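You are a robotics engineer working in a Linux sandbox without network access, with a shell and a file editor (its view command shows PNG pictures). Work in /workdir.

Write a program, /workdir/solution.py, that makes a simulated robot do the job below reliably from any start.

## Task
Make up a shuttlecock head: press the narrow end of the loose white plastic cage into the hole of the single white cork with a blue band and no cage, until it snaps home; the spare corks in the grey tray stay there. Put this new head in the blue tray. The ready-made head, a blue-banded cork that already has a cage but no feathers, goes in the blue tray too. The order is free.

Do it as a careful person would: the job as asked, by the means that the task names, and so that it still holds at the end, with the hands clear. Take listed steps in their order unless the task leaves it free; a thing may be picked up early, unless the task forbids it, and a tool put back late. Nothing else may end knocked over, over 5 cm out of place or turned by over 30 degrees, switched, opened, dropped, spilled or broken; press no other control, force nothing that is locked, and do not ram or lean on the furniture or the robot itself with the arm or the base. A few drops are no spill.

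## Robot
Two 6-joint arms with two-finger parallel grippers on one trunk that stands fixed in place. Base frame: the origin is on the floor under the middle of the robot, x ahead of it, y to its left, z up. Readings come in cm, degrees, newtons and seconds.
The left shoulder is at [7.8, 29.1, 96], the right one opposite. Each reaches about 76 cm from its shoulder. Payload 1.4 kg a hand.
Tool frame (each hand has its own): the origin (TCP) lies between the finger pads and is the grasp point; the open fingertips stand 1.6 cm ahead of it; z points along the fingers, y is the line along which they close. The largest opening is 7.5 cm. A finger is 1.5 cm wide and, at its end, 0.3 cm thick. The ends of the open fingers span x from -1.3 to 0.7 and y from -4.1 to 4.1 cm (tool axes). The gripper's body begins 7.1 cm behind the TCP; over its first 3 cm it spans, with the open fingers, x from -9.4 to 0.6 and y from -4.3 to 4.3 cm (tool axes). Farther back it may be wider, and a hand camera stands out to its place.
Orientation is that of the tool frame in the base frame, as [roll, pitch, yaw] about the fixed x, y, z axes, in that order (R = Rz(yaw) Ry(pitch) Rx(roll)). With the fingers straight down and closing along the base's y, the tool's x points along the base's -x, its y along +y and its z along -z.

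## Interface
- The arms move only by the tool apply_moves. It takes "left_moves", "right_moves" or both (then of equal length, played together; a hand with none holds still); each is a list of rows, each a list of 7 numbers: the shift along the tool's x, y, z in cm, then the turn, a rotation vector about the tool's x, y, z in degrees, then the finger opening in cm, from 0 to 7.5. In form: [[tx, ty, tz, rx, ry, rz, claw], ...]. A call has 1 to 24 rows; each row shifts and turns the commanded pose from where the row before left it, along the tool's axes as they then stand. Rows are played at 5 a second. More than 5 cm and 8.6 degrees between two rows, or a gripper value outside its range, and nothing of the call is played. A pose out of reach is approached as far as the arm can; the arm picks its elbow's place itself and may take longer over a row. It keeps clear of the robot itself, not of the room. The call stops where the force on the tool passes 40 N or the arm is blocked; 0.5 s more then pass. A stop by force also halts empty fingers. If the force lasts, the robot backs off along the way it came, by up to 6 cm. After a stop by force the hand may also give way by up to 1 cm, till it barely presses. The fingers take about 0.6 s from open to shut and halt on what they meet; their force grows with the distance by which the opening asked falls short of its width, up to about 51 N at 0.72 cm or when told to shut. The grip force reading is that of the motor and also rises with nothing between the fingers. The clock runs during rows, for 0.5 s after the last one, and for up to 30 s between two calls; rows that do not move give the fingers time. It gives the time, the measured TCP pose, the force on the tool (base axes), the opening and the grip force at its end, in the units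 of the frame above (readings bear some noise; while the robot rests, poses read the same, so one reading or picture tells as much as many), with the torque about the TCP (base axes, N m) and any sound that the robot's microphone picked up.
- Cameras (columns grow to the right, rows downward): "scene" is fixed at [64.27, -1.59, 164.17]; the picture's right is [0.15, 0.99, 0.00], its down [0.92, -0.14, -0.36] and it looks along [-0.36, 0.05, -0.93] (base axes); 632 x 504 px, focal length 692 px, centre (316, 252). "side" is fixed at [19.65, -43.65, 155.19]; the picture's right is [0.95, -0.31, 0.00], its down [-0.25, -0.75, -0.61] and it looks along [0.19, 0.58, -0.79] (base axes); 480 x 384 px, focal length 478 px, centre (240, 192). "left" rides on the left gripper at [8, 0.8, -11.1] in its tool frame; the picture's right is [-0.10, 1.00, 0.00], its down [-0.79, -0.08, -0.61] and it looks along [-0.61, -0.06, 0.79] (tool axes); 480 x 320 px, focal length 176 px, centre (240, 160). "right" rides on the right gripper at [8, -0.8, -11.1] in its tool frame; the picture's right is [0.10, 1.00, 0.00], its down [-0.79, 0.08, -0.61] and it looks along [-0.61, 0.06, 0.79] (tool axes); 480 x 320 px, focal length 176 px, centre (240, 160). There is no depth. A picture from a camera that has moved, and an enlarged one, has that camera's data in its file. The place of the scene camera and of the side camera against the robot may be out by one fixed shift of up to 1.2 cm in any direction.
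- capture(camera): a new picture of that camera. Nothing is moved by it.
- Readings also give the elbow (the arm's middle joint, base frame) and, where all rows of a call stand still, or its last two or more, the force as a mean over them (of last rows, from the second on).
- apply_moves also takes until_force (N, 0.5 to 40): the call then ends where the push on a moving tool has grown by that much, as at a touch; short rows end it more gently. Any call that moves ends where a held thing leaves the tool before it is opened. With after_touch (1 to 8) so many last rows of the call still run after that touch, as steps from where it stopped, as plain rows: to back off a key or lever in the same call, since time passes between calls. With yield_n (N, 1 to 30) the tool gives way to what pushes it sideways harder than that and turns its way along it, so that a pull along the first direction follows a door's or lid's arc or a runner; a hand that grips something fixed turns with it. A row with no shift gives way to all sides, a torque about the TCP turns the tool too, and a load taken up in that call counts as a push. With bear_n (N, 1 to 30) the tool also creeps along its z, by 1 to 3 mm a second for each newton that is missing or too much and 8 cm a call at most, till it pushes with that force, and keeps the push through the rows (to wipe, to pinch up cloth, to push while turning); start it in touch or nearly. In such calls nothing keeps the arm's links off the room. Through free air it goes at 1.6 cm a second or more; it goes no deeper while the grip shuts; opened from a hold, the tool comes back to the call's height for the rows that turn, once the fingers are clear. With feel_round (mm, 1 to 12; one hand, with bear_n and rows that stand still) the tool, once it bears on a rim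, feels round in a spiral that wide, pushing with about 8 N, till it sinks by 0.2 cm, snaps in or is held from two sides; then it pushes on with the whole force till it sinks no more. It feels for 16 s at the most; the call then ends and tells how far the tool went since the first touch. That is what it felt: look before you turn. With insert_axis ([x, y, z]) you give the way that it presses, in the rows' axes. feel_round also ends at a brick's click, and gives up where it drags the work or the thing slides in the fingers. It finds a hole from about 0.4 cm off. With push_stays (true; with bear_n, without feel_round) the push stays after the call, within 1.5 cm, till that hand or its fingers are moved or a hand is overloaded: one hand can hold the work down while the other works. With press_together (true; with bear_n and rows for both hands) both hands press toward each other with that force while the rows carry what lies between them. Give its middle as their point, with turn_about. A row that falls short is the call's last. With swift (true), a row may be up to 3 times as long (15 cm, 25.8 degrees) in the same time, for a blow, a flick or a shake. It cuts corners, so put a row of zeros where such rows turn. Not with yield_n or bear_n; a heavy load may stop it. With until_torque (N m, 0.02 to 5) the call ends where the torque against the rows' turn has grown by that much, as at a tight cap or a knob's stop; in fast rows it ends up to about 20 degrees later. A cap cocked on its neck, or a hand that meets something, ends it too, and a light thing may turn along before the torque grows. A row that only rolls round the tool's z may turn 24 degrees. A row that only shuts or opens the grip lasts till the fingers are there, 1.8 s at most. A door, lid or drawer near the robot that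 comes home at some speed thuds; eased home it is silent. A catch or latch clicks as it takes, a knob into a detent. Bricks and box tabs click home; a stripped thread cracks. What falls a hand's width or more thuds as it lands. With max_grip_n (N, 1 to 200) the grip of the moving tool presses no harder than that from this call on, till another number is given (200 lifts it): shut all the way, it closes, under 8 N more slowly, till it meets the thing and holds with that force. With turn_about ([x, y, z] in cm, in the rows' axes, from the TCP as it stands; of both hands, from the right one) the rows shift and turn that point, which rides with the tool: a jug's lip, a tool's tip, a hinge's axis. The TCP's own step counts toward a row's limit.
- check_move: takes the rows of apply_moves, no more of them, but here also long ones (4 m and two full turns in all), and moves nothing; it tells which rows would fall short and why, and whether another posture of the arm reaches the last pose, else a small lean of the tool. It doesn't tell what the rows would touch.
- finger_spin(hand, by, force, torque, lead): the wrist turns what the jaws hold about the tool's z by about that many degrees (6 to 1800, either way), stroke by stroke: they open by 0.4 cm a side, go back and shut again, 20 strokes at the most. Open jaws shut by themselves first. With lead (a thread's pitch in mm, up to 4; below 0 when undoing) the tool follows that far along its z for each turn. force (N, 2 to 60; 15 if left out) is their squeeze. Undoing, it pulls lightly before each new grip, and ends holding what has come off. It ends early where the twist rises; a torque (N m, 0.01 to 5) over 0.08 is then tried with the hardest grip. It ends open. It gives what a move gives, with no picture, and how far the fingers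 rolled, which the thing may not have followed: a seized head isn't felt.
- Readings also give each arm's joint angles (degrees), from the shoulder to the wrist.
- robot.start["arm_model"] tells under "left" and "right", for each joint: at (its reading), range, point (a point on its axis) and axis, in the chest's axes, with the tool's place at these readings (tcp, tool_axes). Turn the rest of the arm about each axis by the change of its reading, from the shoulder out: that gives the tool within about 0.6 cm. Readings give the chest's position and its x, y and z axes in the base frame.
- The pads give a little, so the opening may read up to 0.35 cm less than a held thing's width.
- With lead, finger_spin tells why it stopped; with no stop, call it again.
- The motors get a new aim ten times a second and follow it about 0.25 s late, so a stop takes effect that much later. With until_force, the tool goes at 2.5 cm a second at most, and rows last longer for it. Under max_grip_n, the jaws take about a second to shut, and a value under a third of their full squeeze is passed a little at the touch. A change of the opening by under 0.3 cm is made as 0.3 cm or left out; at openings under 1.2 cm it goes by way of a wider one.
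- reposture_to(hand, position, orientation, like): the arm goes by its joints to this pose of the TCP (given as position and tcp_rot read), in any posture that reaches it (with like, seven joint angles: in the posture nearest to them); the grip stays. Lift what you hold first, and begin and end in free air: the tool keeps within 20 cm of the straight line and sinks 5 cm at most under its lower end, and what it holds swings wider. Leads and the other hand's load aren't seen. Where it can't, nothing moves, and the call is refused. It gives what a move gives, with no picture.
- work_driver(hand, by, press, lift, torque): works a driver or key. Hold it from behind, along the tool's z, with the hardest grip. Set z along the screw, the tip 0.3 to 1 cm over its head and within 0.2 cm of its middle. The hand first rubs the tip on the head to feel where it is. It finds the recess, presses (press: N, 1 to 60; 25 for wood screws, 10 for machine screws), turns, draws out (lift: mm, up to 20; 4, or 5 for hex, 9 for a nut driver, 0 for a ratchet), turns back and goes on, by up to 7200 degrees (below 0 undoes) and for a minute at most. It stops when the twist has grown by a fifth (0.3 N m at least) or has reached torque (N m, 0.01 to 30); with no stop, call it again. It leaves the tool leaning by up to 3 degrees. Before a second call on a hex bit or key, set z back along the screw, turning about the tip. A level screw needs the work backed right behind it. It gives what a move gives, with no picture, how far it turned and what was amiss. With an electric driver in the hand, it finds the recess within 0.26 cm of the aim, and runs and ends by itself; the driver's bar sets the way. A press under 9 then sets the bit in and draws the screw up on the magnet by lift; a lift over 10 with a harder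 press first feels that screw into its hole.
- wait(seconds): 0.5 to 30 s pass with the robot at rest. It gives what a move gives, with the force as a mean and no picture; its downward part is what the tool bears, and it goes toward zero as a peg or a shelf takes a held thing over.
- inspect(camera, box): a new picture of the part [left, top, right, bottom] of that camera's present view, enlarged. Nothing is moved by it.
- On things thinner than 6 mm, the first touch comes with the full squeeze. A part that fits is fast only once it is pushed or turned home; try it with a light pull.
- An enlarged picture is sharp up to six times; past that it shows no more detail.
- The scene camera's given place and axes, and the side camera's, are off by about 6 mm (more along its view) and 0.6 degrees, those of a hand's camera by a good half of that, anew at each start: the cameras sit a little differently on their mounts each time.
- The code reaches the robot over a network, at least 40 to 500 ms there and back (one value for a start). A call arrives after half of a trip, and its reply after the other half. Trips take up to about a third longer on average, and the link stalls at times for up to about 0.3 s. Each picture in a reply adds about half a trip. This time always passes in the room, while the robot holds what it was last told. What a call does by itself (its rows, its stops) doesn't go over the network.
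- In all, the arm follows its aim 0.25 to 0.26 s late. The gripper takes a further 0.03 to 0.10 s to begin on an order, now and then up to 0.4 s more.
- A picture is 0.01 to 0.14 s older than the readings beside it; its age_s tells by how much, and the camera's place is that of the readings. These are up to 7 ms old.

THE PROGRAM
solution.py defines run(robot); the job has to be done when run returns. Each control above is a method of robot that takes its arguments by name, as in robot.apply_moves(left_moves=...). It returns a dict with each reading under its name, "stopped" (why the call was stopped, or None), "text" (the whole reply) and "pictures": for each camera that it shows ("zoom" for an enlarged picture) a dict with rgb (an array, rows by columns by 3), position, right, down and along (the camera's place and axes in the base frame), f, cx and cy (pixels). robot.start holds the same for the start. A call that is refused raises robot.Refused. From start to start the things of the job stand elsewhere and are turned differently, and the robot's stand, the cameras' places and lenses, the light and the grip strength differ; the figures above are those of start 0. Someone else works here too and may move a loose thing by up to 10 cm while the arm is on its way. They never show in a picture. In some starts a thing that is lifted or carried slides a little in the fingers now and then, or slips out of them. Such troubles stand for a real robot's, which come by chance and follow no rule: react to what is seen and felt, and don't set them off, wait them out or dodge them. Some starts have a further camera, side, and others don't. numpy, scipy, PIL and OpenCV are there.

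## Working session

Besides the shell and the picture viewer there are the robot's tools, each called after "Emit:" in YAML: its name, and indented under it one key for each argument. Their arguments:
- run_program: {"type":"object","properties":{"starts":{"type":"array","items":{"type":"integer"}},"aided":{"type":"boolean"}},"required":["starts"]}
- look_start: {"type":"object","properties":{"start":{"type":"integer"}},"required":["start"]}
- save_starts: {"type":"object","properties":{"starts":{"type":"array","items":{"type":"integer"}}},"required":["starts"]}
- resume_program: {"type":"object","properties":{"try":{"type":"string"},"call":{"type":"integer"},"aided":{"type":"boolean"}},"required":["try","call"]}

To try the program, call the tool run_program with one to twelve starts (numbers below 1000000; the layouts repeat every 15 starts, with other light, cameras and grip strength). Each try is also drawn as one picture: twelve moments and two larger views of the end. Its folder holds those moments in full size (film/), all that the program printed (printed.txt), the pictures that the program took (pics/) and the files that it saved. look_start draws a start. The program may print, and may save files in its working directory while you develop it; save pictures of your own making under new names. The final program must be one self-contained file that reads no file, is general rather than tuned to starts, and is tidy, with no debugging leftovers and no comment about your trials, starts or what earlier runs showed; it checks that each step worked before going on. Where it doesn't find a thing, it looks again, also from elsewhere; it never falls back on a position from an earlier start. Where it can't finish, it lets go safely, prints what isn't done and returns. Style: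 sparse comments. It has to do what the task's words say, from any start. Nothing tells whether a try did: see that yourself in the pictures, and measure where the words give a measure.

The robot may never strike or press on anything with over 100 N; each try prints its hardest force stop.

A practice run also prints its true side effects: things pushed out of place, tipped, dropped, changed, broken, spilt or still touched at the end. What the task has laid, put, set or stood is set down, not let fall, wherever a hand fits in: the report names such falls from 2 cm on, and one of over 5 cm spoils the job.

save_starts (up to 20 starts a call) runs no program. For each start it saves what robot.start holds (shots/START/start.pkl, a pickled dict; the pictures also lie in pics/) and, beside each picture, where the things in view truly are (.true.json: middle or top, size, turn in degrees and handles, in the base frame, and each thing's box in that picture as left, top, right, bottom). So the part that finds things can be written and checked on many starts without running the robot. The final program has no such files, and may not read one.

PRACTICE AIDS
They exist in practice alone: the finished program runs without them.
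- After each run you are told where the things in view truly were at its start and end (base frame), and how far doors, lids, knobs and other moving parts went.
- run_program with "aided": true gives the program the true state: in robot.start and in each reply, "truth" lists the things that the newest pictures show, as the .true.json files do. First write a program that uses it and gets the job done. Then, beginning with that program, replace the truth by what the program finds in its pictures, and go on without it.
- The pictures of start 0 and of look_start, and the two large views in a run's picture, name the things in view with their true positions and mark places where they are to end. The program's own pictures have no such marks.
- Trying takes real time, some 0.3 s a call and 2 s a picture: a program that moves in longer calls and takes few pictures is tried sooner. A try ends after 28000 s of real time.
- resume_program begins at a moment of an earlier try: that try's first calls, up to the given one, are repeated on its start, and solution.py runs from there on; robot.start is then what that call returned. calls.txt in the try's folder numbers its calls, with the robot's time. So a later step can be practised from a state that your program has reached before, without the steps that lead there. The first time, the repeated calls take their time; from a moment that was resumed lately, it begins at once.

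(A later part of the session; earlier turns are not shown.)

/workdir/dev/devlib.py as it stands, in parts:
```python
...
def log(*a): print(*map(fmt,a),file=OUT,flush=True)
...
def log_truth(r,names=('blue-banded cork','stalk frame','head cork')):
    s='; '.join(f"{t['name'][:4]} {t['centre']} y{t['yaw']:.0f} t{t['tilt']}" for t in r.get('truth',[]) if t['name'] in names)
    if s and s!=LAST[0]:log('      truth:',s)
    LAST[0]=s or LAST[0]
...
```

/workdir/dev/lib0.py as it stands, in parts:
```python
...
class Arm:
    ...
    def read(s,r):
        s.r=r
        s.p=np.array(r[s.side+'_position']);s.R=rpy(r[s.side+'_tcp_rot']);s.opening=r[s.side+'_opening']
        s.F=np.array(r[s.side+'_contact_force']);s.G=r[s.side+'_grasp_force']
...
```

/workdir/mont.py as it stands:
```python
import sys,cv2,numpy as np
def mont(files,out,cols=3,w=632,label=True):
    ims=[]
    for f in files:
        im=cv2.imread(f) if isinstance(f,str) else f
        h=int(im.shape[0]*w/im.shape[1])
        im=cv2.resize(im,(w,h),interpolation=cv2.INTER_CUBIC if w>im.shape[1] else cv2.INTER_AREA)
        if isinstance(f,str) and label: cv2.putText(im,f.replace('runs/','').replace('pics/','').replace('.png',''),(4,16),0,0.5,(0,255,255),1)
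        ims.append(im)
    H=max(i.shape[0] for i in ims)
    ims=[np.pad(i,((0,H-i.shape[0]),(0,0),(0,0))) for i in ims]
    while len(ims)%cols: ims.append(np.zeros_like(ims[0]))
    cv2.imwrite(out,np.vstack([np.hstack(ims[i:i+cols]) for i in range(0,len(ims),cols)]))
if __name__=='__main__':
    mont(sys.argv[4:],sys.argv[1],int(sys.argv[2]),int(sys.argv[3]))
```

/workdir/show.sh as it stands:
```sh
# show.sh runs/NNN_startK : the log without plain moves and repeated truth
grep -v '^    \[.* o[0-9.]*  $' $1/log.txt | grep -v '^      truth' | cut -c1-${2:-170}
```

Emit:
run_program:
  starts: [6,8,1,2,4,5]
  aided: true

```text
start 6: the program ran to its end; ended at 513 s after 391 calls; force stops 0; side effects: none; picture: runs/021_start6/film.png
truly, at the start (base frame, cm): blue-banded cork middle [44.3, -3.7, 76.1], turned 71.0 degrees; heads tray middle [53.6, -27.3, 76.7], turned -7.0 degrees; head cork middle [62.3, 11.1, 76.3], turned 84.0 degrees; stalk frame middle [50.0, 15.0, 77.0], turned -90.0 degrees; stalk frame middle [62.6, 13.7, 76.6], turned 84.0 degrees; clear tape roll middle [62.7, -5.1, 75.7], turned -90.0 degrees; feather middle [51.6, 43.0, 76.1], turned -140.0 degrees; feather middle [50.9, 43.3, 75.2], turned -170.0 degrees; feather middle [52.6, 43.1, 76.2], turned -145.0 degrees; feather middle [66.9, -22.0, 75.2], turned -98.0 degrees; feather middle [51.2, 45.0, 75.2], turned -172.0 degrees; feather middle [49.0, 47.5, 76.1], turned -122.0 degrees
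truly, at the end (base frame, cm): blue-banded cork middle [49.7, -28.3, 76.7], turned 165.0 degrees; heads tray middle [53.6, -27.3, 76.7], turned -7.0 degrees; head cork middle [57.1, -28.7, 76.7], turned 95.0 degrees; feather middle [49.0, 47.5, 76.1], turned -122.0 degrees; feather middle [49.7, 47.7, 75.3], turned -168.0 degrees; feather middle [50.3, 46.6, 75.3], turned -170.0 degrees; feather middle [50.9, 43.3, 75.2], turned -170.0 degrees; feather middle [51.6, 43.0, 76.1], turned -140.0 degrees; feather middle [49.4, 49.6, 75.2], turned -174.0 degrees; feather middle [51.9, 46.4, 76.8], turned 175.0 degrees; feather middle [51.2, 45.0, 75.2], turned -172.0 degrees; feather middle [51.9, 48.2, 76.7], turned 157.0 degrees; feather middle [52.6, 43.1, 76.2], turned -145.0 degrees; feather middle [50.6, 50.0, 76.2], turned 153.0 degrees; feather middle [52.3, 45.5, 76.2], turned 126.0 degrees; feather middle [52.7, 44.9, 76.0], turned 165.0 degrees
Both heads lie in the blue tray.
END in tray 2 area 32.8125 snapped True t 513.2 cpu 109

start 8: the program ran to its end; ended at 208 s after 185 calls; force stops 0; side effects: none; picture: runs/021_start8/film.png
truly, at the start (base frame, cm): blue-banded cork middle [30.8, 3.1, 76.1], turned 76.0 degrees; heads tray middle [45.2, -22.9, 76.7], turned 175.0 degrees; head cork middle [52.3, 16.1, 76.3], turned 84.0 degrees; stalk frame middle [40.0, 20.0, 77.0], turned -90.0 degrees; clear tape roll middle [52.7, -0.2, 75.7], turned -90.0 degrees; stalk frame middle [52.6, 18.7, 76.6], turned 84.0 degrees; feather middle [56.9, -17.0, 75.2], turned -98.0 degrees; feather middle [58.5, -16.7, 75.3], turned -85.0 degrees; bare cork middle [59.4, 4.5, 76.3], turned -90.0 degrees; feather middle [41.7,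 48.0, 76.1], turned -140.0 degrees; feather middle [42.7, 48.1, 76.2], turned -145.0 degrees; feather middle [41.0, 48.3, 75.2], turned -170.0 degrees; black-banded cork middle [60.4, 10.1, 76.2], turned -31.0 degrees; cork band middle [61.1, 9.6, 76.4], turned -31.0 degrees; feather middle [41.2, 50.0, 75.2], turned -172.0 degrees; feather middle [45.0, 48.8, 75.9], turned 173.0 degrees
truly, at the end (base frame, cm): blue-banded cork middle [42.8, -24.3, 76.7], turned 58.0 degrees; heads tray middle [45.2, -22.9, 76.7], turned 175.0 degrees; head cork middle [48.6, -24.4, 76.7], turned 54.0 degrees; feather middle [41.7, 48.0, 76.1], turned -140.0 degrees; feather middle [39.1, 52.5, 76.1], turned -122.0 degrees; stalk frame middle [40.8, -22.7, 77.1], turned -126.0 degrees; stalk frame middle [48.3, -21.8, 77.1], turned 54.0 degrees; feather middle [56.9, -17.0, 75.2], turned -98.0 degrees; feather middle [58.5, -16.7, 75.3], turned -85.0 degrees; black-banded cork middle [69.8, 45.2, 76.0], turned -90.0 degrees
Both heads lie in the blue tray.
END in tray 2 area 27.0 snapped True t 207.2 cpu 46

start 1: the program ran to its end; ended at 274 s after 213 calls; force stops 0; side effects: none; picture: runs/021_start1/film.png
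truly, at the start (base frame, cm): blue-banded cork middle [34.9, 11.6, 76.1], turned -162.0 degrees; heads tray middle [47.3, -19.9, 76.7], turned -122.0 degrees; head cork middle [57.3, 16.1, 76.3], turned 84.0 degrees; stalk frame middle [45.0, 20.0, 77.0], turned -90.0 degrees; stalk frame middle [57.6, 18.7, 76.6], turned 84.0 degrees; feather middle [46.7, 48.0, 76.1], turned -140.0 degrees; feather middle [47.7, 48.1, 76.2], turned -145.0 degrees; feather middle [46.0, 48.3, 75.2], turned -170.0 degrees; feather middle [46.2, 50.0, 75.2], turned -172.0 degrees; feather middle [44.1, 52.5, 76.1], turned -122.0 degrees; feather middle [50.0, 48.8, 75.9], turned 173.0 degrees; feather middle [47.7, 49.9, 76.0], turned 165.0 degrees; feather middle [45.3, 51.6, 75.3], turned -170.0 degrees; feather middle [46.9, 51.4, 76.8], turned 175.0 degrees; clear tape roll middle [57.7, -0.2, 75.7], turned -90.0 degrees; feather middle [47.3, 50.5, 76.2], turned 126.0 degrees
truly, at the end (base frame, cm): blue-banded cork middle [49.6, -17.7, 76.7], turned -124.0 degrees; heads tray middle [48.2, -20.7, 76.7], turned -121.0 degrees; head cork middle [46.3, -23.9, 76.7], turned 63.0 degrees; feather middle [46.7, 48.0, 76.1], turned -140.0 degrees; feather middle [44.1, 52.5, 76.1], turned -122.0 degrees; feather middle [46.0, 48.3, 75.2], turned -170.0 degrees; feather middle [47.7, 48.1, 76.2], turned -145.0 degrees; feather middle [46.2, 50.0, 75.2], turned -172.0 degrees; feather middle [45.3, 51.6, 75.3], turned -170.0 degrees; feather middle [46.9, 51.4, 76.8], turned 175.0 degrees; feather middle [44.7, 52.7, 75.3], turned -168.0 degrees; feather middle [47.3, 50.5, 76.2], turned 126.0 degrees; feather middle [47.7, 49.9, 76.0], turned 165.0 degrees; feather middle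 [46.9, 53.2, 76.7], turned 157.0 degrees; feather middle [44.4, 54.6, 75.2], turned -174.0 degrees; feather middle [49.3, 51.5, 76.9], turned -175.0 degrees
Both heads lie in the blue tray.
END in tray 2 area 32.0 snapped True t 272.5 cpu 66

start 2: the program ran to its end; ended at 225 s after 163 calls; force stops 0; side effects: none; picture: runs/021_start2/film.png
truly, at the start (base frame, cm): blue-banded cork middle [35.1, 0.4, 76.1], turned 152.0 degrees; heads tray middle [39.4, -13.0, 76.7], turned -31.0 degrees; head cork middle [57.3, 16.1, 76.3], turned 84.0 degrees; stalk frame middle [45.0, 20.0, 77.0], turned -90.0 degrees; stalk frame middle [57.6, 18.7, 76.6], turned 84.0 degrees; feather middle [46.7, 48.0, 76.1], turned -140.0 degrees; feather middle [47.7, 48.1, 76.2], turned -145.0 degrees; feather middle [46.0, 48.3, 75.2], turned -170.0 degrees; feather middle [46.2, 50.0, 75.2], turned -172.0 degrees; feather middle [50.0, 48.8, 75.9], turned 173.0 degrees; feather middle [44.1, 52.5, 76.1], turned -122.0 degrees; feather middle [47.7, 49.9, 76.0], turned 165.0 degrees; feather middle [45.3, 51.6, 75.3], turned -170.0 degrees; feather middle [46.9, 51.4, 76.8], turned 175.0 degrees; feather middle [47.3, 50.5, 76.2], turned 126.0 degrees; feather middle [50.2, 49.9, 75.7], turned -177.0 degrees
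truly, at the end (base frame, cm): blue-banded cork middle [36.3, -11.8, 76.7], turned 134.0 degrees; heads tray middle [39.4, -13.0, 76.7], turned -31.0 degrees; head cork middle [43.0, -12.4, 76.7], turned -69.0 degrees; feather middle [46.7, 48.0, 76.1], turned -140.0 degrees; feather middle [44.1, 52.5, 76.1], turned -122.0 degrees; feather middle [46.0, 48.3, 75.2], turned -170.0 degrees; feather middle [47.7, 48.1, 76.2], turned -145.0 degrees; feather middle [46.2, 50.0, 75.2], turned -172.0 degrees; feather middle [45.3, 51.6, 75.3], turned -170.0 degrees; feather middle [46.9, 51.4, 76.8], turned 175.0 degrees; feather middle [44.7, 52.7, 75.3], turned -168.0 degrees; feather middle [47.7, 49.9, 76.0], turned 165.0 degrees; feather middle [47.3, 50.5, 76.2], turned 126.0 degrees; feather middle [46.9, 53.2, 76.7], turned 157.0 degrees; feather middle [44.4, 54.6, 75.2], turned -174.0 degrees; feather middle [49.3, 51.5, 76.9], turned -175.0 degrees
Looking again, as the cork is not where it was.
Looking again, as the cork is not where it was.
Both heads lie in the blue tray.
END in tray 2 area 26.3125 snapped True t 223.6 cpu 56

start 4: the program ran to its end; ended at 226 s after 158 calls; force stops 0; side effects: none; picture: runs/021_start4/film.png
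truly, at the start (base frame, cm): blue-banded cork middle [59.6, 11.1, 76.1], turned 108.0 degrees; heads tray middle [39.7, -19.8, 76.7], turned 117.0 degrees; head cork middle [57.3, 16.1, 76.3], turned 84.0 degrees; stalk frame middle [45.0, 20.0, 77.0], turned -90.0 degrees; clear tape roll middle [57.7, -0.1, 75.7], turned -90.0 degrees; stalk frame middle [57.6, 18.7, 76.6], turned 84.0 degrees; feather middle [46.6, 48.0, 76.1], turned -140.0 degrees; feather middle [61.9, -17.0, 75.2], turned -98.0 degrees; feather middle [47.6, 48.1, 76.2], turned -145.0 degrees; feather middle [45.9, 48.3, 75.2], turned -170.0 degrees; feather middle [63.5, -16.7, 75.3], turned -85.0 degrees; feather middle [46.2, 50.0, 75.2], turned -172.0 degrees; feather middle [44.0, 52.5, 76.1], turned -122.0 degrees; feather middle [50.0, 48.8, 75.9], turned 173.0 degrees; feather middle [47.7, 49.9, 76.0], turned 165.0 degrees; feather middle [46.9, 51.4, 76.8], turned 175.0 degrees
truly, at the end (base frame, cm): blue-banded cork middle [59.6, 11.1, 76.1], turned 108.0 degrees; heads tray middle [39.7, -19.8, 76.7], turned 117.0 degrees; head cork middle [38.1, -19.2, 76.7], turned -93.0 degrees; feather middle [46.6, 48.0, 76.1], turned -140.0 degrees; feather middle [44.0, 52.5, 76.1], turned -122.0 degrees; feather middle [45.9, 48.3, 75.2], turned -170.0 degrees; feather middle [47.6, 48.1, 76.2], turned -145.0 degrees; feather middle [46.2, 50.0, 75.2], turned -172.0 degrees; feather middle [45.3, 51.6, 75.3], turned -170.0 degrees; feather middle [46.9, 51.4, 76.8], turned 175.0 degrees; feather middle [44.7, 52.7, 75.3], turned -168.0 degrees; feather middle [47.7, 49.9, 76.0], turned 165.0 degrees; feather middle [47.3, 50.5, 76.2], turned 126.0 degrees; feather middle [49.3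, 51.5, 76.9], turned -175.0 degrees; feather middle [50.0, 48.8, 75.9], turned 173.0 degrees; feather middle [49.8, 51.2, 76.0], turned -170.0 degrees
Looking again, as the cork has moved.
Looking again, as the cork has moved.
Looking again, as the cork is not where it was.
Looking again, as the cork has moved.
Looking again, as the cork is not where it was.
Looking again, as the cork has moved.
Not done: the cage is not pressed home into the cork.
Not done: 1 of the 2 heads were last seen in the blue tray.
END in tray 1 area 14.25 snapped False t 226.0 cpu 73

start 5: the program ran to its end; ended at 321 s after 249 calls; force stops 0; side effects: none; picture: runs/021_start5/film.png
truly, at the start (base frame, cm): blue-banded cork middle [48.9, 1.5, 76.1], turned 36.0 degrees; heads tray middle [46.0, -23.0, 76.7], turned 46.0 degrees; head cork middle [57.3, 16.1, 76.3], turned 84.0 degrees; stalk frame middle [45.0, 20.0, 77.0], turned -90.0 degrees; clear tape roll middle [57.7, -0.2, 75.7], turned -90.0 degrees; stalk frame middle [57.6, 18.7, 76.6], turned 84.0 degrees; feather middle [61.9, -17.0, 75.2], turned -98.0 degrees; feather middle [63.5, -16.7, 75.3], turned -85.0 degrees; feather middle [46.7, 48.0, 76.1], turned -140.0 degrees; bare cork middle [64.4, 4.5, 76.3], turned -90.0 degrees; feather middle [47.7, 48.1, 76.2], turned -145.0 degrees; feather middle [46.0, 48.3, 75.2], turned -170.0 degrees; black-banded cork middle [65.4, 10.1, 76.2], turned -31.0 degrees; cork band middle [66.1, 9.6, 76.4], turned -31.0 degrees
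truly, at the end (base frame, cm): blue-banded cork middle [41.1, -25.1, 76.7], turned 106.0 degrees; heads tray middle [45.8, -23.8, 76.7], turned 46.0 degrees; head cork middle [49.1, -19.7, 76.7], turned -49.0 degrees; feather middle [46.7, 48.0, 76.1], turned -140.0 degrees; feather middle [44.1, 52.5, 76.1], turned -122.0 degrees; feather middle [46.0, 48.3, 75.2], turned -170.0 degrees; feather middle [47.7, 48.1, 76.2], turned -145.0 degrees; feather middle [46.2, 50.0, 75.2], turned -172.0 degrees; feather middle [45.3, 51.6, 75.3], turned -170.0 degrees; feather middle [46.9, 51.4, 76.8], turned 175.0 degrees; feather middle [44.7, 52.7, 75.3], turned -168.0 degrees; feather middle [47.3, 50.5, 76.2], turned 126.0 degrees; feather middle [47.7, 49.9, 76.0], turned 165.0 degrees; feather middle [46.9, 53.2, 76.7], turned 157.0 degrees; feather middle [44.4, 54.6, 75.2], turned -174.0 degrees; feather middle [49.3, 51.5, 76.9], turned -175.0 degrees
Both heads lie in the blue tray.
END in tray 2 area 28.0 snapped True t 320.8 cpu 74
```

```bash
cd /workdir; bash show.sh runs/021_start4 190 | grep -v 'candidate' | head -50
```

```text
SURVEY <head [57.72 18.83 76.6 ] t79 y84 m0.97> <cork [59.88 11.89 76.58] t1 y101 m0.98> <cage [44.98 20.85 77.12] t0 y162 m0.99> <tray [ 39.84 -19.54  77.  ] t0 y118 m0.97> area 0.00
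  closer <head [59.66 17.07 77.48] t81 y87 m0.97>
  closer <head [59.9  16.61 77.72] t81 y87 m0.97>
  track <head [59.53 16.75 77.48] t81 y87 m0.97> shift [-0.38  0.14 -0.23]
  track <head [59.17 16.93 77.35] t81 y87 m0.98> shift [-0.36  0.18 -0.13]
  picked; level 75.80 mount [array([-0.38,  0.32,  0.94])]
  held <head [1.91 0.21 0.64] t99 y-175 m0.98> grip at [-0.5  -0.    0.25] 1 spin 1.13 o 3.76
  tray plan (array([ 39.16, -17.98,  80.  ]), array([ -9.77, -29.92,  -2.62]), np.float64(1.3436681496524496))
  tray by hand <tray [ 39.95 -22.52  77.75] t5 y120 m0.97> shift [ 0.14 -3.16 -0.04]
  tray by hand <tray [ 40.11 -22.67  77.67] t7 y119 m0.97> shift [ 0.21 -0.39 -0.07]
  tray by hand <tray [ 39.42 -22.22  77.85] t2 y120 m0.97> shift [-0.69  0.38  0.16]
  touched True above nominal 1.24
SURVEY <cork [59.87 11.89 76.58] t1 y85 m0.98> <cage [44.98 20.86 77.12] t0 y167 m0.99> <tray [ 39.85 -19.54  77.  ] t0 y118 m0.97> area 14.31
  closer <cork [61.06  9.35 77.95] t4 y141 m0.99>
  closer <cork [61.04  9.05 77.88] t5 y141 m0.99>
  track <cork [61.33  9.87 77.01] t11 y50 m0.13> shift [ 0.29  0.82 -0.88]
SETBACK the cork has moved
SURVEY <cork [59.87 11.89 76.58] t1 y93 m0.98> <cage [44.98 20.86 77.12] t0 y170 m0.99> <tray [ 39.85 -19.53  77.  ] t0 y118 m0.97> area 14.12
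  closer <cork [61.17  9.29 78.  ] t4 y140 m0.99>
  closer <cork [60.35  9.51 77.72] t4 y131 m0.99>
  track <cork [60.6   9.88 76.99] t10 y9 m0.11> shift [ 0.24  0.36 -0.72]
SETBACK the cork has moved
SURVEY <cork [59.87 11.89 76.58] t1 y91 m0.98> <cage [44.98 20.86 77.12] t0 y-173 m0.99> <tray [ 39.85 -19.53  77.  ] t0 y118 m0.97> area 14.19
  closer <cork [61.83  8.84 77.46] t10 y-30 m0.17>
SETBACK the cork is not where it was
SURVEY <cork [59.87 11.89 76.58] t1 y94 m0.98> <cage [44.98 20.85 77.12] t0 y177 m0.99> <tray [ 39.84 -19.54  77.  ] t0 y118 m0.97> area 14.31
  closer <cork [61.    9.38 77.93] t4 y141 m0.99>
  closer <cork [60.96  9.11 77.84] t5 y140 m0.99>
  track <cork [61.36  9.95 76.98] t10 y50 m0.12> shift [ 0.4   0.84 -0.86]
SETBACK the cork has moved
SURVEY <cork [59.87 11.89 76.58] t1 y101 m0.98> <cage [44.98 20.86 77.12] t0 y160 m0.99> <tray [ 39.85 -19.54  77.  ] t0 y118 m0.97> area 14.19
  closer <cork [61.84  8.87 77.48] t11 y-30 m0.18>
SETBACK the cork is not where it was
SURVEY <cork [59.87 11.89 76.58] t1 y91 m0.98> <cage [44.98 20.85 77.12] t0 y171 m0.99> <tray [ 39.86 -19.53  77.  ] t0 y118 m0.97> area 14.25
  closer <cork [61.13  9.26 78.  ] t4 y141 m0.99>
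  closer <cork [60.3   9.53 77.68] t4 y130 m0.99>
  track <cork [60.6   9.9  77.03] t10 y7 m0.12> shift [ 0.3   0.36 -0.65]
SETBACK the cork has moved
```

```bash
cd /workdir && bash show.sh runs/021_start2 190 | grep -v 'candidate\|  line\|  seat\|in line' | head -50; echo; bash show.sh runs/021_start6 190 | grep -v 'candidate\|  line\|  seat\|in line\|track\|closer' | head -70
```

```text
SURVEY <head [57.1 19.  76.6] t79 y83 m0.97> <cork [34.63  1.58 76.58] t3 y166 m0.97> <cage [44.6  21.19 77.12] t0 y44 m0.97> <tray [ 38.83 -11.85  77.  ] t0 y148 m0.97> area 0.00
  closer <head [57.77 17.51 76.7 ] t80 y84 m0.97>
  track <head [57.78 17.49 76.67] t80 y84 m0.97> shift [ 0.01 -0.03 -0.03]
  track <head [57.71 17.53 76.73] t80 y84 m0.97> shift [-0.07  0.05  0.06]
  picked; level 75.14 mount [array([-0.36, -0.3 , -0.09])]
  held <head [2.15 0.13 1.19] t100 y-176 m0.97> grip at [-0.26 -0.01  0.76] 1 spin 19.00 o 3.78
  tray plan (array([ 39.8 , -13.38,  78.77]), array([  -6.85,  -16.54, -133.29]), np.float64(1.3429625478938312))
  tray by hand <tray [ 39.13 -14.02  76.91] t1 y148 m0.95> shift [ 0.29 -2.14 -0.23]
  tray by hand <tray [ 39.14 -13.92  76.8 ] t0 y149 m0.96> shift [ 0.    0.1  -0.11]
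  touched True above nominal -0.03
SURVEY <cork [34.63  1.58 76.58] t2 y164 m0.97> <cage [44.6  21.19 77.12] t0 y43 m0.97> <tray [ 38.8  -11.82  77.  ] t0 y148 m0.97> area 12.56
  closer <cage [44.95 19.76 77.32] t0 y-148 m0.98>
  track <cage [44.89 19.77 77.28] t0 y-162 m0.99> shift [-0.05  0.01 -0.04]
  track <cage [44.87 19.88 77.28] t0 y-140 m0.98> shift [-0.02  0.11  0.01]
  picked; level 75.16 mount [array([-0.39, -0.29, -0.05])]
  held <cage [ 0.24 -0.02  1.67] t167 y-179 m0.98> grip at [-0.14 -0.03  0.07] 1 spin 8.52 o 3.84
  held <cage [ 0.24 -0.02  1.67] t166 y179 m0.93> grip at [-0.15 -0.01  0.06] 1 spin 8.87 o 3.84
  closer <cork [37.65 -2.35 75.85] t151 y-142 m0.22>
SETBACK the cork is not where it was
  held <cage [ 0.24 -0.02  1.66] t166 y179 m0.93> grip at [-0.14 -0.01  0.06] 1 spin 8.72 o 3.84
SURVEY <cork [34.61  1.58 76.58] t1 y131 m0.98> <tray [ 38.79 -11.85  77.  ] t0 y148 m0.97> area 15.94
  held <cage [ 0.23 -0.01  1.68] t167 y179 m0.93> grip at [-0.15 -0.01  0.07] 1 spin 9.07 o 3.84
  closer <cork [39.07 -3.64 74.41] t139 y-56 m0.66>
SETBACK the cork is not where it was
  held <cage [ 0.23 -0.01  1.68] t166 y179 m0.93> grip at [-0.15 -0.01  0.08] 1 spin 8.98 o 3.84
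SURVEY <cork [34.61  1.59 76.58] t2 y162 m0.98> <tray [ 38.87 -11.83  77.  ] t0 y148 m0.96> area 13.44
  held <cage [ 0.12 -0.01  1.69] t169 y179 m0.92> grip at [-0.18 -0.01  0.07] 1 spin 10.73 o 3.84
  closer <cork [34.84  0.01 76.93] t0 y163 m0.96>
  pushed 10 snap False
  pushed 14 snap False
  pushed 17 snap False
    [188.8] l p[34.74  0.07 80.78] lag[ 0.52 -0.49  0.93] Fz4.6 o3.84  ['heard: snap']
  pushed 20 snap True
  lift off <head [ 0.28 -0.01  2.53] t170 y-180 m0.71> False
  tray plan (array([35.56, -9.8 , 80.6 ]), array([-19.89,   2.62, -14.85]), np.float64(1.2639222640332854))
  tray by hand <tray [ 39.77 -13.86  76.64] t2 y149 m0.95> shift [ 0.84 -2.05 -0.52]
  tray by hand <tray [ 39.4  -14.    76.69] t2 y148 m0.95> shift [-0.43 -0.14  0.05]
  touched True above nominal 0.85
SURVEY <tray [ 38.81 -11.84  77.  ] t0 y148 m0.97> area 26.31

SURVEY <head [63.91 13.46 76.59] t80 y84 m0.97> <cork [45.67 -3.27 76.58] t2 y133 m0.98> <cage [51.36 15.52 77.12] t0 y169 m0.98> <tray [ 55.02 -26.8   77.  ] t0 y173 m0.97> area 0.00
  picked; level 75.36 mount [array([ 0.48,  0.03, -0.85])]
  held <head [ 2.27 -0.04  1.26] t100 y180 m0.97> grip at [-0.14 -0.02  0.82] 1 spin 4.86 o 3.85
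  tray plan None
  held <head [ 2.33 -0.04  1.16] t100 y180 m0.98> grip at [-0.09 -0.02  0.74] 1 spin 5.65 o 3.85
  touched True above nominal 0.42
SURVEY <head [ 49.09 -11.61  76.56] t80 y57 m0.97> <cork [45.67 -3.28 76.58] t2 y129 m0.98> <cage [51.36 15.53 77.12] t0 y-171 m0.98> <tray [ 55.02 -26.8   77.  ] t0 y173 m0.97> area 0.00
  picked; level 75.19 mount [array([ 0.92,  0.05, -0.71])]
  held <head [2.24 0.02 0.19] t97 y180 m0.97> grip at [-0.2   0.04 -0.09] 1 spin 5.14 o 3.80
  tray plan (array([ 57.26, -26.06,  78.46]), array([  7.85, -23.32,  87.02]), np.float64(1.4040057244043624))
  tray by hand <tray [ 54.01 -26.78  76.69] t3 y173 m0.93> shift [-0.97 -0.07 -0.5 ]
  tray by hand <tray [ 53.95 -26.76  76.81] t3 y173 m0.93> shift [-0.01 -0.06  0.12]
  touched True above nominal 0.59
SURVEY <cork [45.67 -3.27 76.58] t2 y133 m0.98> <cage [51.36 15.52 77.12] t0 y158 m0.98> <tray [ 55.02 -26.8   77.  ] t0 y173 m0.97> area 16.75
  picked; level 75.53 mount [array([ 0.91,  0.04, -0.69])]
  held <cork [-0.72  0.07  1.  ] t178 y141 m0.97> grip at [-0.72  0.07  0.85] 1 spin 18.97 o 2.59
  held <cork [-1.59  0.15  2.44] t175 y167 m0.00> grip at [-1.61  0.16  2.29] 12 spin 19.04 o 2.59
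  touched True above nominal -0.30
SURVEY <cork [43.24  8.07 76.49] t44 y-146 m0.98> <cage [51.36 15.53 77.12] t0 y155 m0.98> <tray [ 55.02 -26.8   77.  ] t0 y173 m0.97> area 16.88
  picked; level 75.39 mount [array([ 0.44,  0.01, -0.78])]
  held <cork [ 1.04 -0.04  0.64] t121 y1 m0.98> grip at [ 1.16 -0.04  0.56] 3 spin 17.27 o 2.52
  held <cork [ 1.04 -0.04  0.62] t120 y1 m0.98> grip at [ 1.17 -0.04  0.55] 1 spin 17.38 o 2.52
  touched True above nominal -0.32
SURVEY <cork [44.23 17.94 76.34] t79 y-133 m0.98> <cage [51.36 15.53 77.12] t0 y174 m0.98> <tray [ 55.01 -26.8   77.  ] t0 y173 m0.97> area 16.69
  picked; level 75.10 mount [array([ 0.48,  0.03, -0.85])]
  held <cork [-0.87 -0.14  2.65] t132 y178 m0.91> grip at [-0.99 -0.13  2.55] 1 spin 2.06 o 2.56
  held <cork [-0.32 -0.01  1.33] t143 y-179 m0.78> grip at [-0.41 -0.01  1.21] 12 spin 0.74 o 2.56
  held <cork [-0.17 -0.02  1.1 ] t144 y179 m0.97> grip at [-0.26 -0.02  0.98] 1 spin 0.72 o 2.56
  touched True above nominal -0.31
SURVEY <cork [45.11 29.62 76.45] t57 y-162 m0.98> <cage [51.36 15.53 77.12] t0 y179 m0.98> <tray [ 55.02 -26.8   77.  ] t0 y173 m0.97> area 16.69
  picked; level 75.14 mount [array([ 0.44,  0.01, -0.78])]
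  held <cork [-0.37 -0.05  0.71] t151 y3 m0.98> grip at [-0.3  -0.05  0.58] 1 spin 20.61 o 2.57
  held <cork [-0.65 -0.07  1.23] t154 y3 m0.96> grip at [-0.59 -0.06  1.1 ] 1 spin 20.71 o 2.57
  touched True above nominal -0.38
SURVEY <cork [45.75 22.59 76.58] t1 y127 m0.99> <cage [51.36 15.52 77.12] t0 y169 m0.98> <tray [ 55.01 -26.8   77.  ] t0 y173 m0.97> area 16.75
  picked; level 75.29 mount [array([ 0.48,  0.03, -0.84])]
  held <cage [ 0.18 -0.03  1.75] t168 y178 m0.99> grip at [-0.17 -0.02  0.14] 1 spin 6.97 o 3.83
  held <cage [ 0.19 -0.03  1.74] t167 y178 m0.99> grip at [-0.17 -0.02  0.13] 1 spin 6.88 o 3.83
  pushed 10 snap False
  pushed 14 snap False
  pushed 17 snap False
  pushed 20 snap False
  pushed 23 snap False
    [423.0] l p[43.88 21.9  80.81] lag[ 0.64 -0.23  0.78] Fz1.0 o3.83  ['heard: snap']
  pushed 26 snap True
  lift off <head [ 0.23 -0.05  2.64] t171 y176 m0.99> True
  tray plan None
  held <head [ 0.25 -0.04  2.62] t171 y175 m0.96> grip at [-0.15 -0.01  0.2 ] 1 spin 7.47 o 3.83
  touched True above nominal 0.23
SURVEY <head [46.97 -2.29 76.58] t80 y46 m0.97> <tray [ 55.01 -26.8   77.  ] t0 y173 m0.97> area 16.69
  picked; level 75.33 mount [array([ 0.93,  0.05, -0.72])]
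  held <head [2.55 0.06 0.65] t92 y-179 m0.97> grip at [0.1  0.02 0.54] 1 spin 9.72 o 3.82
  tray plan (array([ 53.8 , -26.78,  79.05]), array([ -7.23, -21.12,  13.07]), np.float64(1.1619694919189802))
  tray by hand <tray [ 54.37 -27.24  76.92] t0 y172 m0.96> shift [-0.64 -0.45 -0.4 ]
  touched True above nominal -0.44
SURVEY <tray [ 55.03 -26.8   77.  ] t0 y173 m0.97> area 32.81
```

```bash
cd /workdir && cat > pics.py <<'E'
"""pics.py run regex [n]: pictures taken just before the log lines that match"""
import sys,re,glob
from mont import mont
run=sys.argv[1];files=sorted(f for f in glob.glob(run+'/pics/*.png') if not f.split('/')[-1].startswith('000'))
k=0;out=[]
for l in open(run+'/log.txt'):
    if l.startswith('      pic'):k+=1
    elif re.search(sys.argv[2],l):out.append(files[k-1]);print(files[k-1][-14:],l.strip()[:120])
mont(out[:int(sys.argv[3]) if len(sys.argv)>3 else 9],'v/m.png',3,480)
E
python3 - <<'E'
s=open('/workdir/dev/devlib.py').read()
s=s.replace("    s='; '.join(f\"{t['name'][:4]}","    log('      pic')\n    s='; '.join(f\"{t['name'][:4]}")
open('/workdir/dev/devlib.py','w').write(s)
E
sed -i "s/grep -v '^      truth'/grep -v '^      truth\\\\|^      pic'/" show.sh; cat show.sh; ls runs/021_start4/pics/*.png | sed 's/.*\///' | tr '\n' ' '; echo; ls runs/021_start2/pics/*.png | sed 's/.*\///' | tr '\n' ' '; echo;  ls runs/021_start6/pics/*.png | sed 's/.*\///' | head -70| tr '\n' ' '
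```

```text
# show.sh runs/NNN_startK : the log without plain moves and repeated truth
grep -v '^    \[.* o[0-9.]*  $' $1/log.txt | grep -v '^      truth\|^      pic' | cut -c1-${2:-170}
000_left.png 000_right.png 000_scene.png 000_side.png 006_scene.png 007_zoom.png 008_zoom.png 009_zoom.png 010_zoom.png 011_zoom.png 013_zoom.png 014_zoom.png 015_zoom.png 019_left.png 020_zoom.png 021_zoom.png 023_left.png 024_zoom.png 025_zoom.png 028_zoom.png 033_zoom.png 039_zoom.png 043_left.png 045_left.png 048_left.png 068_scene.png 069_zoom.png 070_zoom.png 071_zoom.png 072_zoom.png 073_zoom.png 075_zoom.png 076_zoom.png 079_left.png 080_zoom.png 081_zoom.png 083_left.png 084_zoom.png 085_zoom.png 088_zoom.png 092_scene.png 093_zoom.png 094_zoom.png 095_zoom.png 096_zoom.png 097_zoom.png 100_left.png 101_zoom.png 102_zoom.png 104_left.png 105_zoom.png 106_zoom.png 108_zoom.png 112_scene.png 113_zoom.png 114_zoom.png 115_zoom.png 116_zoom.png 117_zoom.png 118_zoom.png 121_left.png 122_zoom.png 123_zoom.png 126_scene.png 127_zoom.png 128_zoom.png 129_zoom.png 130_zoom.png 131_zoom.png 134_left.png 135_zoom.png 136_zoom.png 138_left.png 139_zoom.png 140_zoom.png 142_zoom.png 146_scene.png 147_zoom.png 148_zoom.png 149_zoom.png 150_zoom.png 151_zoom.png 152_zoom.png 155_left.png 156_zoom.png 157_zoom.png 160_scene.png 161_zoom.png 162_zoom.png 163_zoom.png 164_zoom.png 165_zoom.png 166_zoom.png 167_zoom.png 170_left.png 171_zoom.png 172_zoom.png 174_left.png 175_zoom.png 176_zoom.png 178_zoom.png 
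000_left.png 000_right.png 000_scene.png 000_side.png 007_scene.png 008_zoom.png 009_zoom.png 010_zoom.png 011_zoom.png 013_zoom.png 014_zoom.png 015_zoom.png 016_zoom.png 020_left.png 021_zoom.png 022_zoom.png 025_zoom.png 027_zoom.png 034_zoom.png 040_left.png 043_left.png 065_scene.png 066_zoom.png 067_zoom.png 068_zoom.png 069_zoom.png 071_zoom.png 074_left.png 075_zoom.png 076_zoom.png 078_zoom.png 082_zoom.png 086_zoom.png 090_zoom.png 091_zoom.png 092_zoom.png 096_zoom.png 100_scene.png 101_zoom.png 102_zoom.png 103_zoom.png 104_zoom.png 105_zoom.png 108_zoom.png 109_zoom.png 110_zoom.png 114_zoom.png 117_scene.png 118_zoom.png 119_zoom.png 120_zoom.png 121_zoom.png 122_zoom.png 125_zoom.png 126_zoom.png 127_zoom.png 129_zoom.png 131_zoom.png 133_zoom.png 136_zoom.png 138_zoom.png 140_zoom.png 142_zoom.png 144_zoom.png 147_zoom.png 156_zoom.png 159_zoom.png 161_zoom.png 163_zoom.png 168_zoom.png 172_left.png 174_left.png 191_scene.png 192_zoom.png 
000_left.png 000_right.png 000_scene.png 000_side.png 007_scene.png 008_zoom.png 009_zoom.png 010_zoom.png 011_zoom.png 012_zoom.png 017_left.png 018_zoom.png 019_zoom.png 021_zoom.png 024_zoom.png 030_zoom.png 034_zoom.png 054_scene.png 055_zoom.png 056_zoom.png 057_zoom.png 058_zoom.png 059_zoom.png 062_right.png 063_zoom.png 064_zoom.png 066_zoom.png 071_zoom.png 077_zoom.png 081_right.png 083_right.png 107_scene.png 108_zoom.png 109_zoom.png 110_zoom.png 111_zoom.png 114_right.png 115_zoom.png 116_zoom.png 118_zoom.png 121_zoom.png 127_zoom.png 131_zoom.png 161_scene.png 162_zoom.png 163_zoom.png 164_zoom.png 168_left.png 169_zoom.png 170_zoom.png 172_zoom.png 176_zoom.png 182_zoom.png 185_zoom.png 209_scene.png 210_zoom.png 211_zoom.png 212_zoom.png 214_left.png 215_zoom.png 216_zoom.png 218_zoom.png 221_zoom.png 227_zoom.png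 231_zoom.png 233_zoom.png 255_scene.png 256_zoom.png 257_zoom.png 258_zoom.png 
```

```bash
cd /workdir && a=runs/021_start4/pics; b=runs/021_start2/pics; c=runs/021_start6/pics; python3 mont.py v/m.png 3 480 $a/083_left.png $a/088_zoom.png $a/123_zoom.png $b/091_zoom.png $b/109_zoom.png $b/126_zoom.png $c/121_zoom.png $c/127_zoom.png $c/131_zoom.png; grep -n 'truth\|held <cork\|touched\|picked' runs/021_start6/log.txt | sed -n '18,40p' | cut -c1-110
```

```text
119:  held <cork [-0.72  0.07  1.  ] t178 y141 m0.97> grip at [-0.72  0.07  0.85] 1 spin 18.97 o 2.59
122:      truth: blue [42.9, 7.9, 79.2] y36 t4; head [57.1, -28.7, 76.7] y94 t82; stal [50.0, 15.0, 77.0] y-90
123:  held <cork [-1.59  0.15  2.44] t175 y167 m0.00> grip at [-1.61  0.16  2.29] 12 spin 19.04 o 2.59
142:  touched True above nominal -0.30
150:      truth: blue [42.1, 7.8, 76.2] y35 t42; head [57.1, -28.7, 76.7] y94 t82
157:      truth: blue [42.1, 7.8, 76.2] y35 t42; head [57.1, -28.7, 76.7] y94 t82; stal [50.0, 15.0, 77.0] y-9
168:  picked; level 75.39 mount [array([ 0.44,  0.01, -0.78])]
170:      truth: blue [40.9, 7.7, 77.7] y30 t77; head [57.1, -28.7, 76.7] y94 t82; stal [50.0, 15.0, 77.0] y-9
171:  held <cork [ 1.04 -0.04  0.64] t121 y1 m0.98> grip at [ 1.16 -0.04  0.56] 3 spin 17.27 o 2.52
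174:      truth: blue [43.0, 17.8, 78.5] y46 t77; head [57.1, -28.7, 76.7] y94 t82; stal [50.0, 15.0, 77.0] y-
175:  held <cork [ 1.04 -0.04  0.62] t120 y1 m0.98> grip at [ 1.17 -0.04  0.55] 1 spin 17.38 o 2.52
190:  touched True above nominal -0.32
198:      truth: blue [43.2, 17.8, 76.2] y46 t78; head [57.1, -28.7, 76.7] y94 t82
204:      truth: blue [43.2, 17.8, 76.2] y46 t78; head [57.1, -28.7, 76.7] y94 t82; stal [50.0, 15.0, 77.0] y-
214:  picked; level 75.10 mount [array([ 0.48,  0.03, -0.85])]
216:      truth: blue [43.1, 17.9, 78.1] y43 t78; head [57.1, -28.7, 76.7] y94 t82; stal [50.0, 15.0, 77.0] y-
217:  held <cork [-0.87 -0.14  2.65] t132 y178 m0.91> grip at [-0.99 -0.13  2.55] 1 spin 2.06 o 2.56
220:      truth: blue [45.1, 27.4, 79.8] y107 t10; head [57.1, -28.7, 76.7] y94 t82; stal [50.0, 15.0, 77.0] y
221:  held <cork [-0.32 -0.01  1.33] t143 y-179 m0.78> grip at [-0.41 -0.01  1.21] 12 spin 0.74 o 2.56
223:      truth: blue [45.2, 29.4, 79.3] y107 t4; head [57.1, -28.7, 76.7] y94 t82; stal [50.0, 15.0, 77.0] y-
224:  held <cork [-0.17 -0.02  1.1 ] t144 y179 m0.97> grip at [-0.26 -0.02  0.98] 1 spin 0.72 o 2.56
238:  touched True above nominal -0.31
245:      truth: blue [44.1, 29.2, 76.2] y107 t56; head [57.1, -28.7, 76.7] y94 t82
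```

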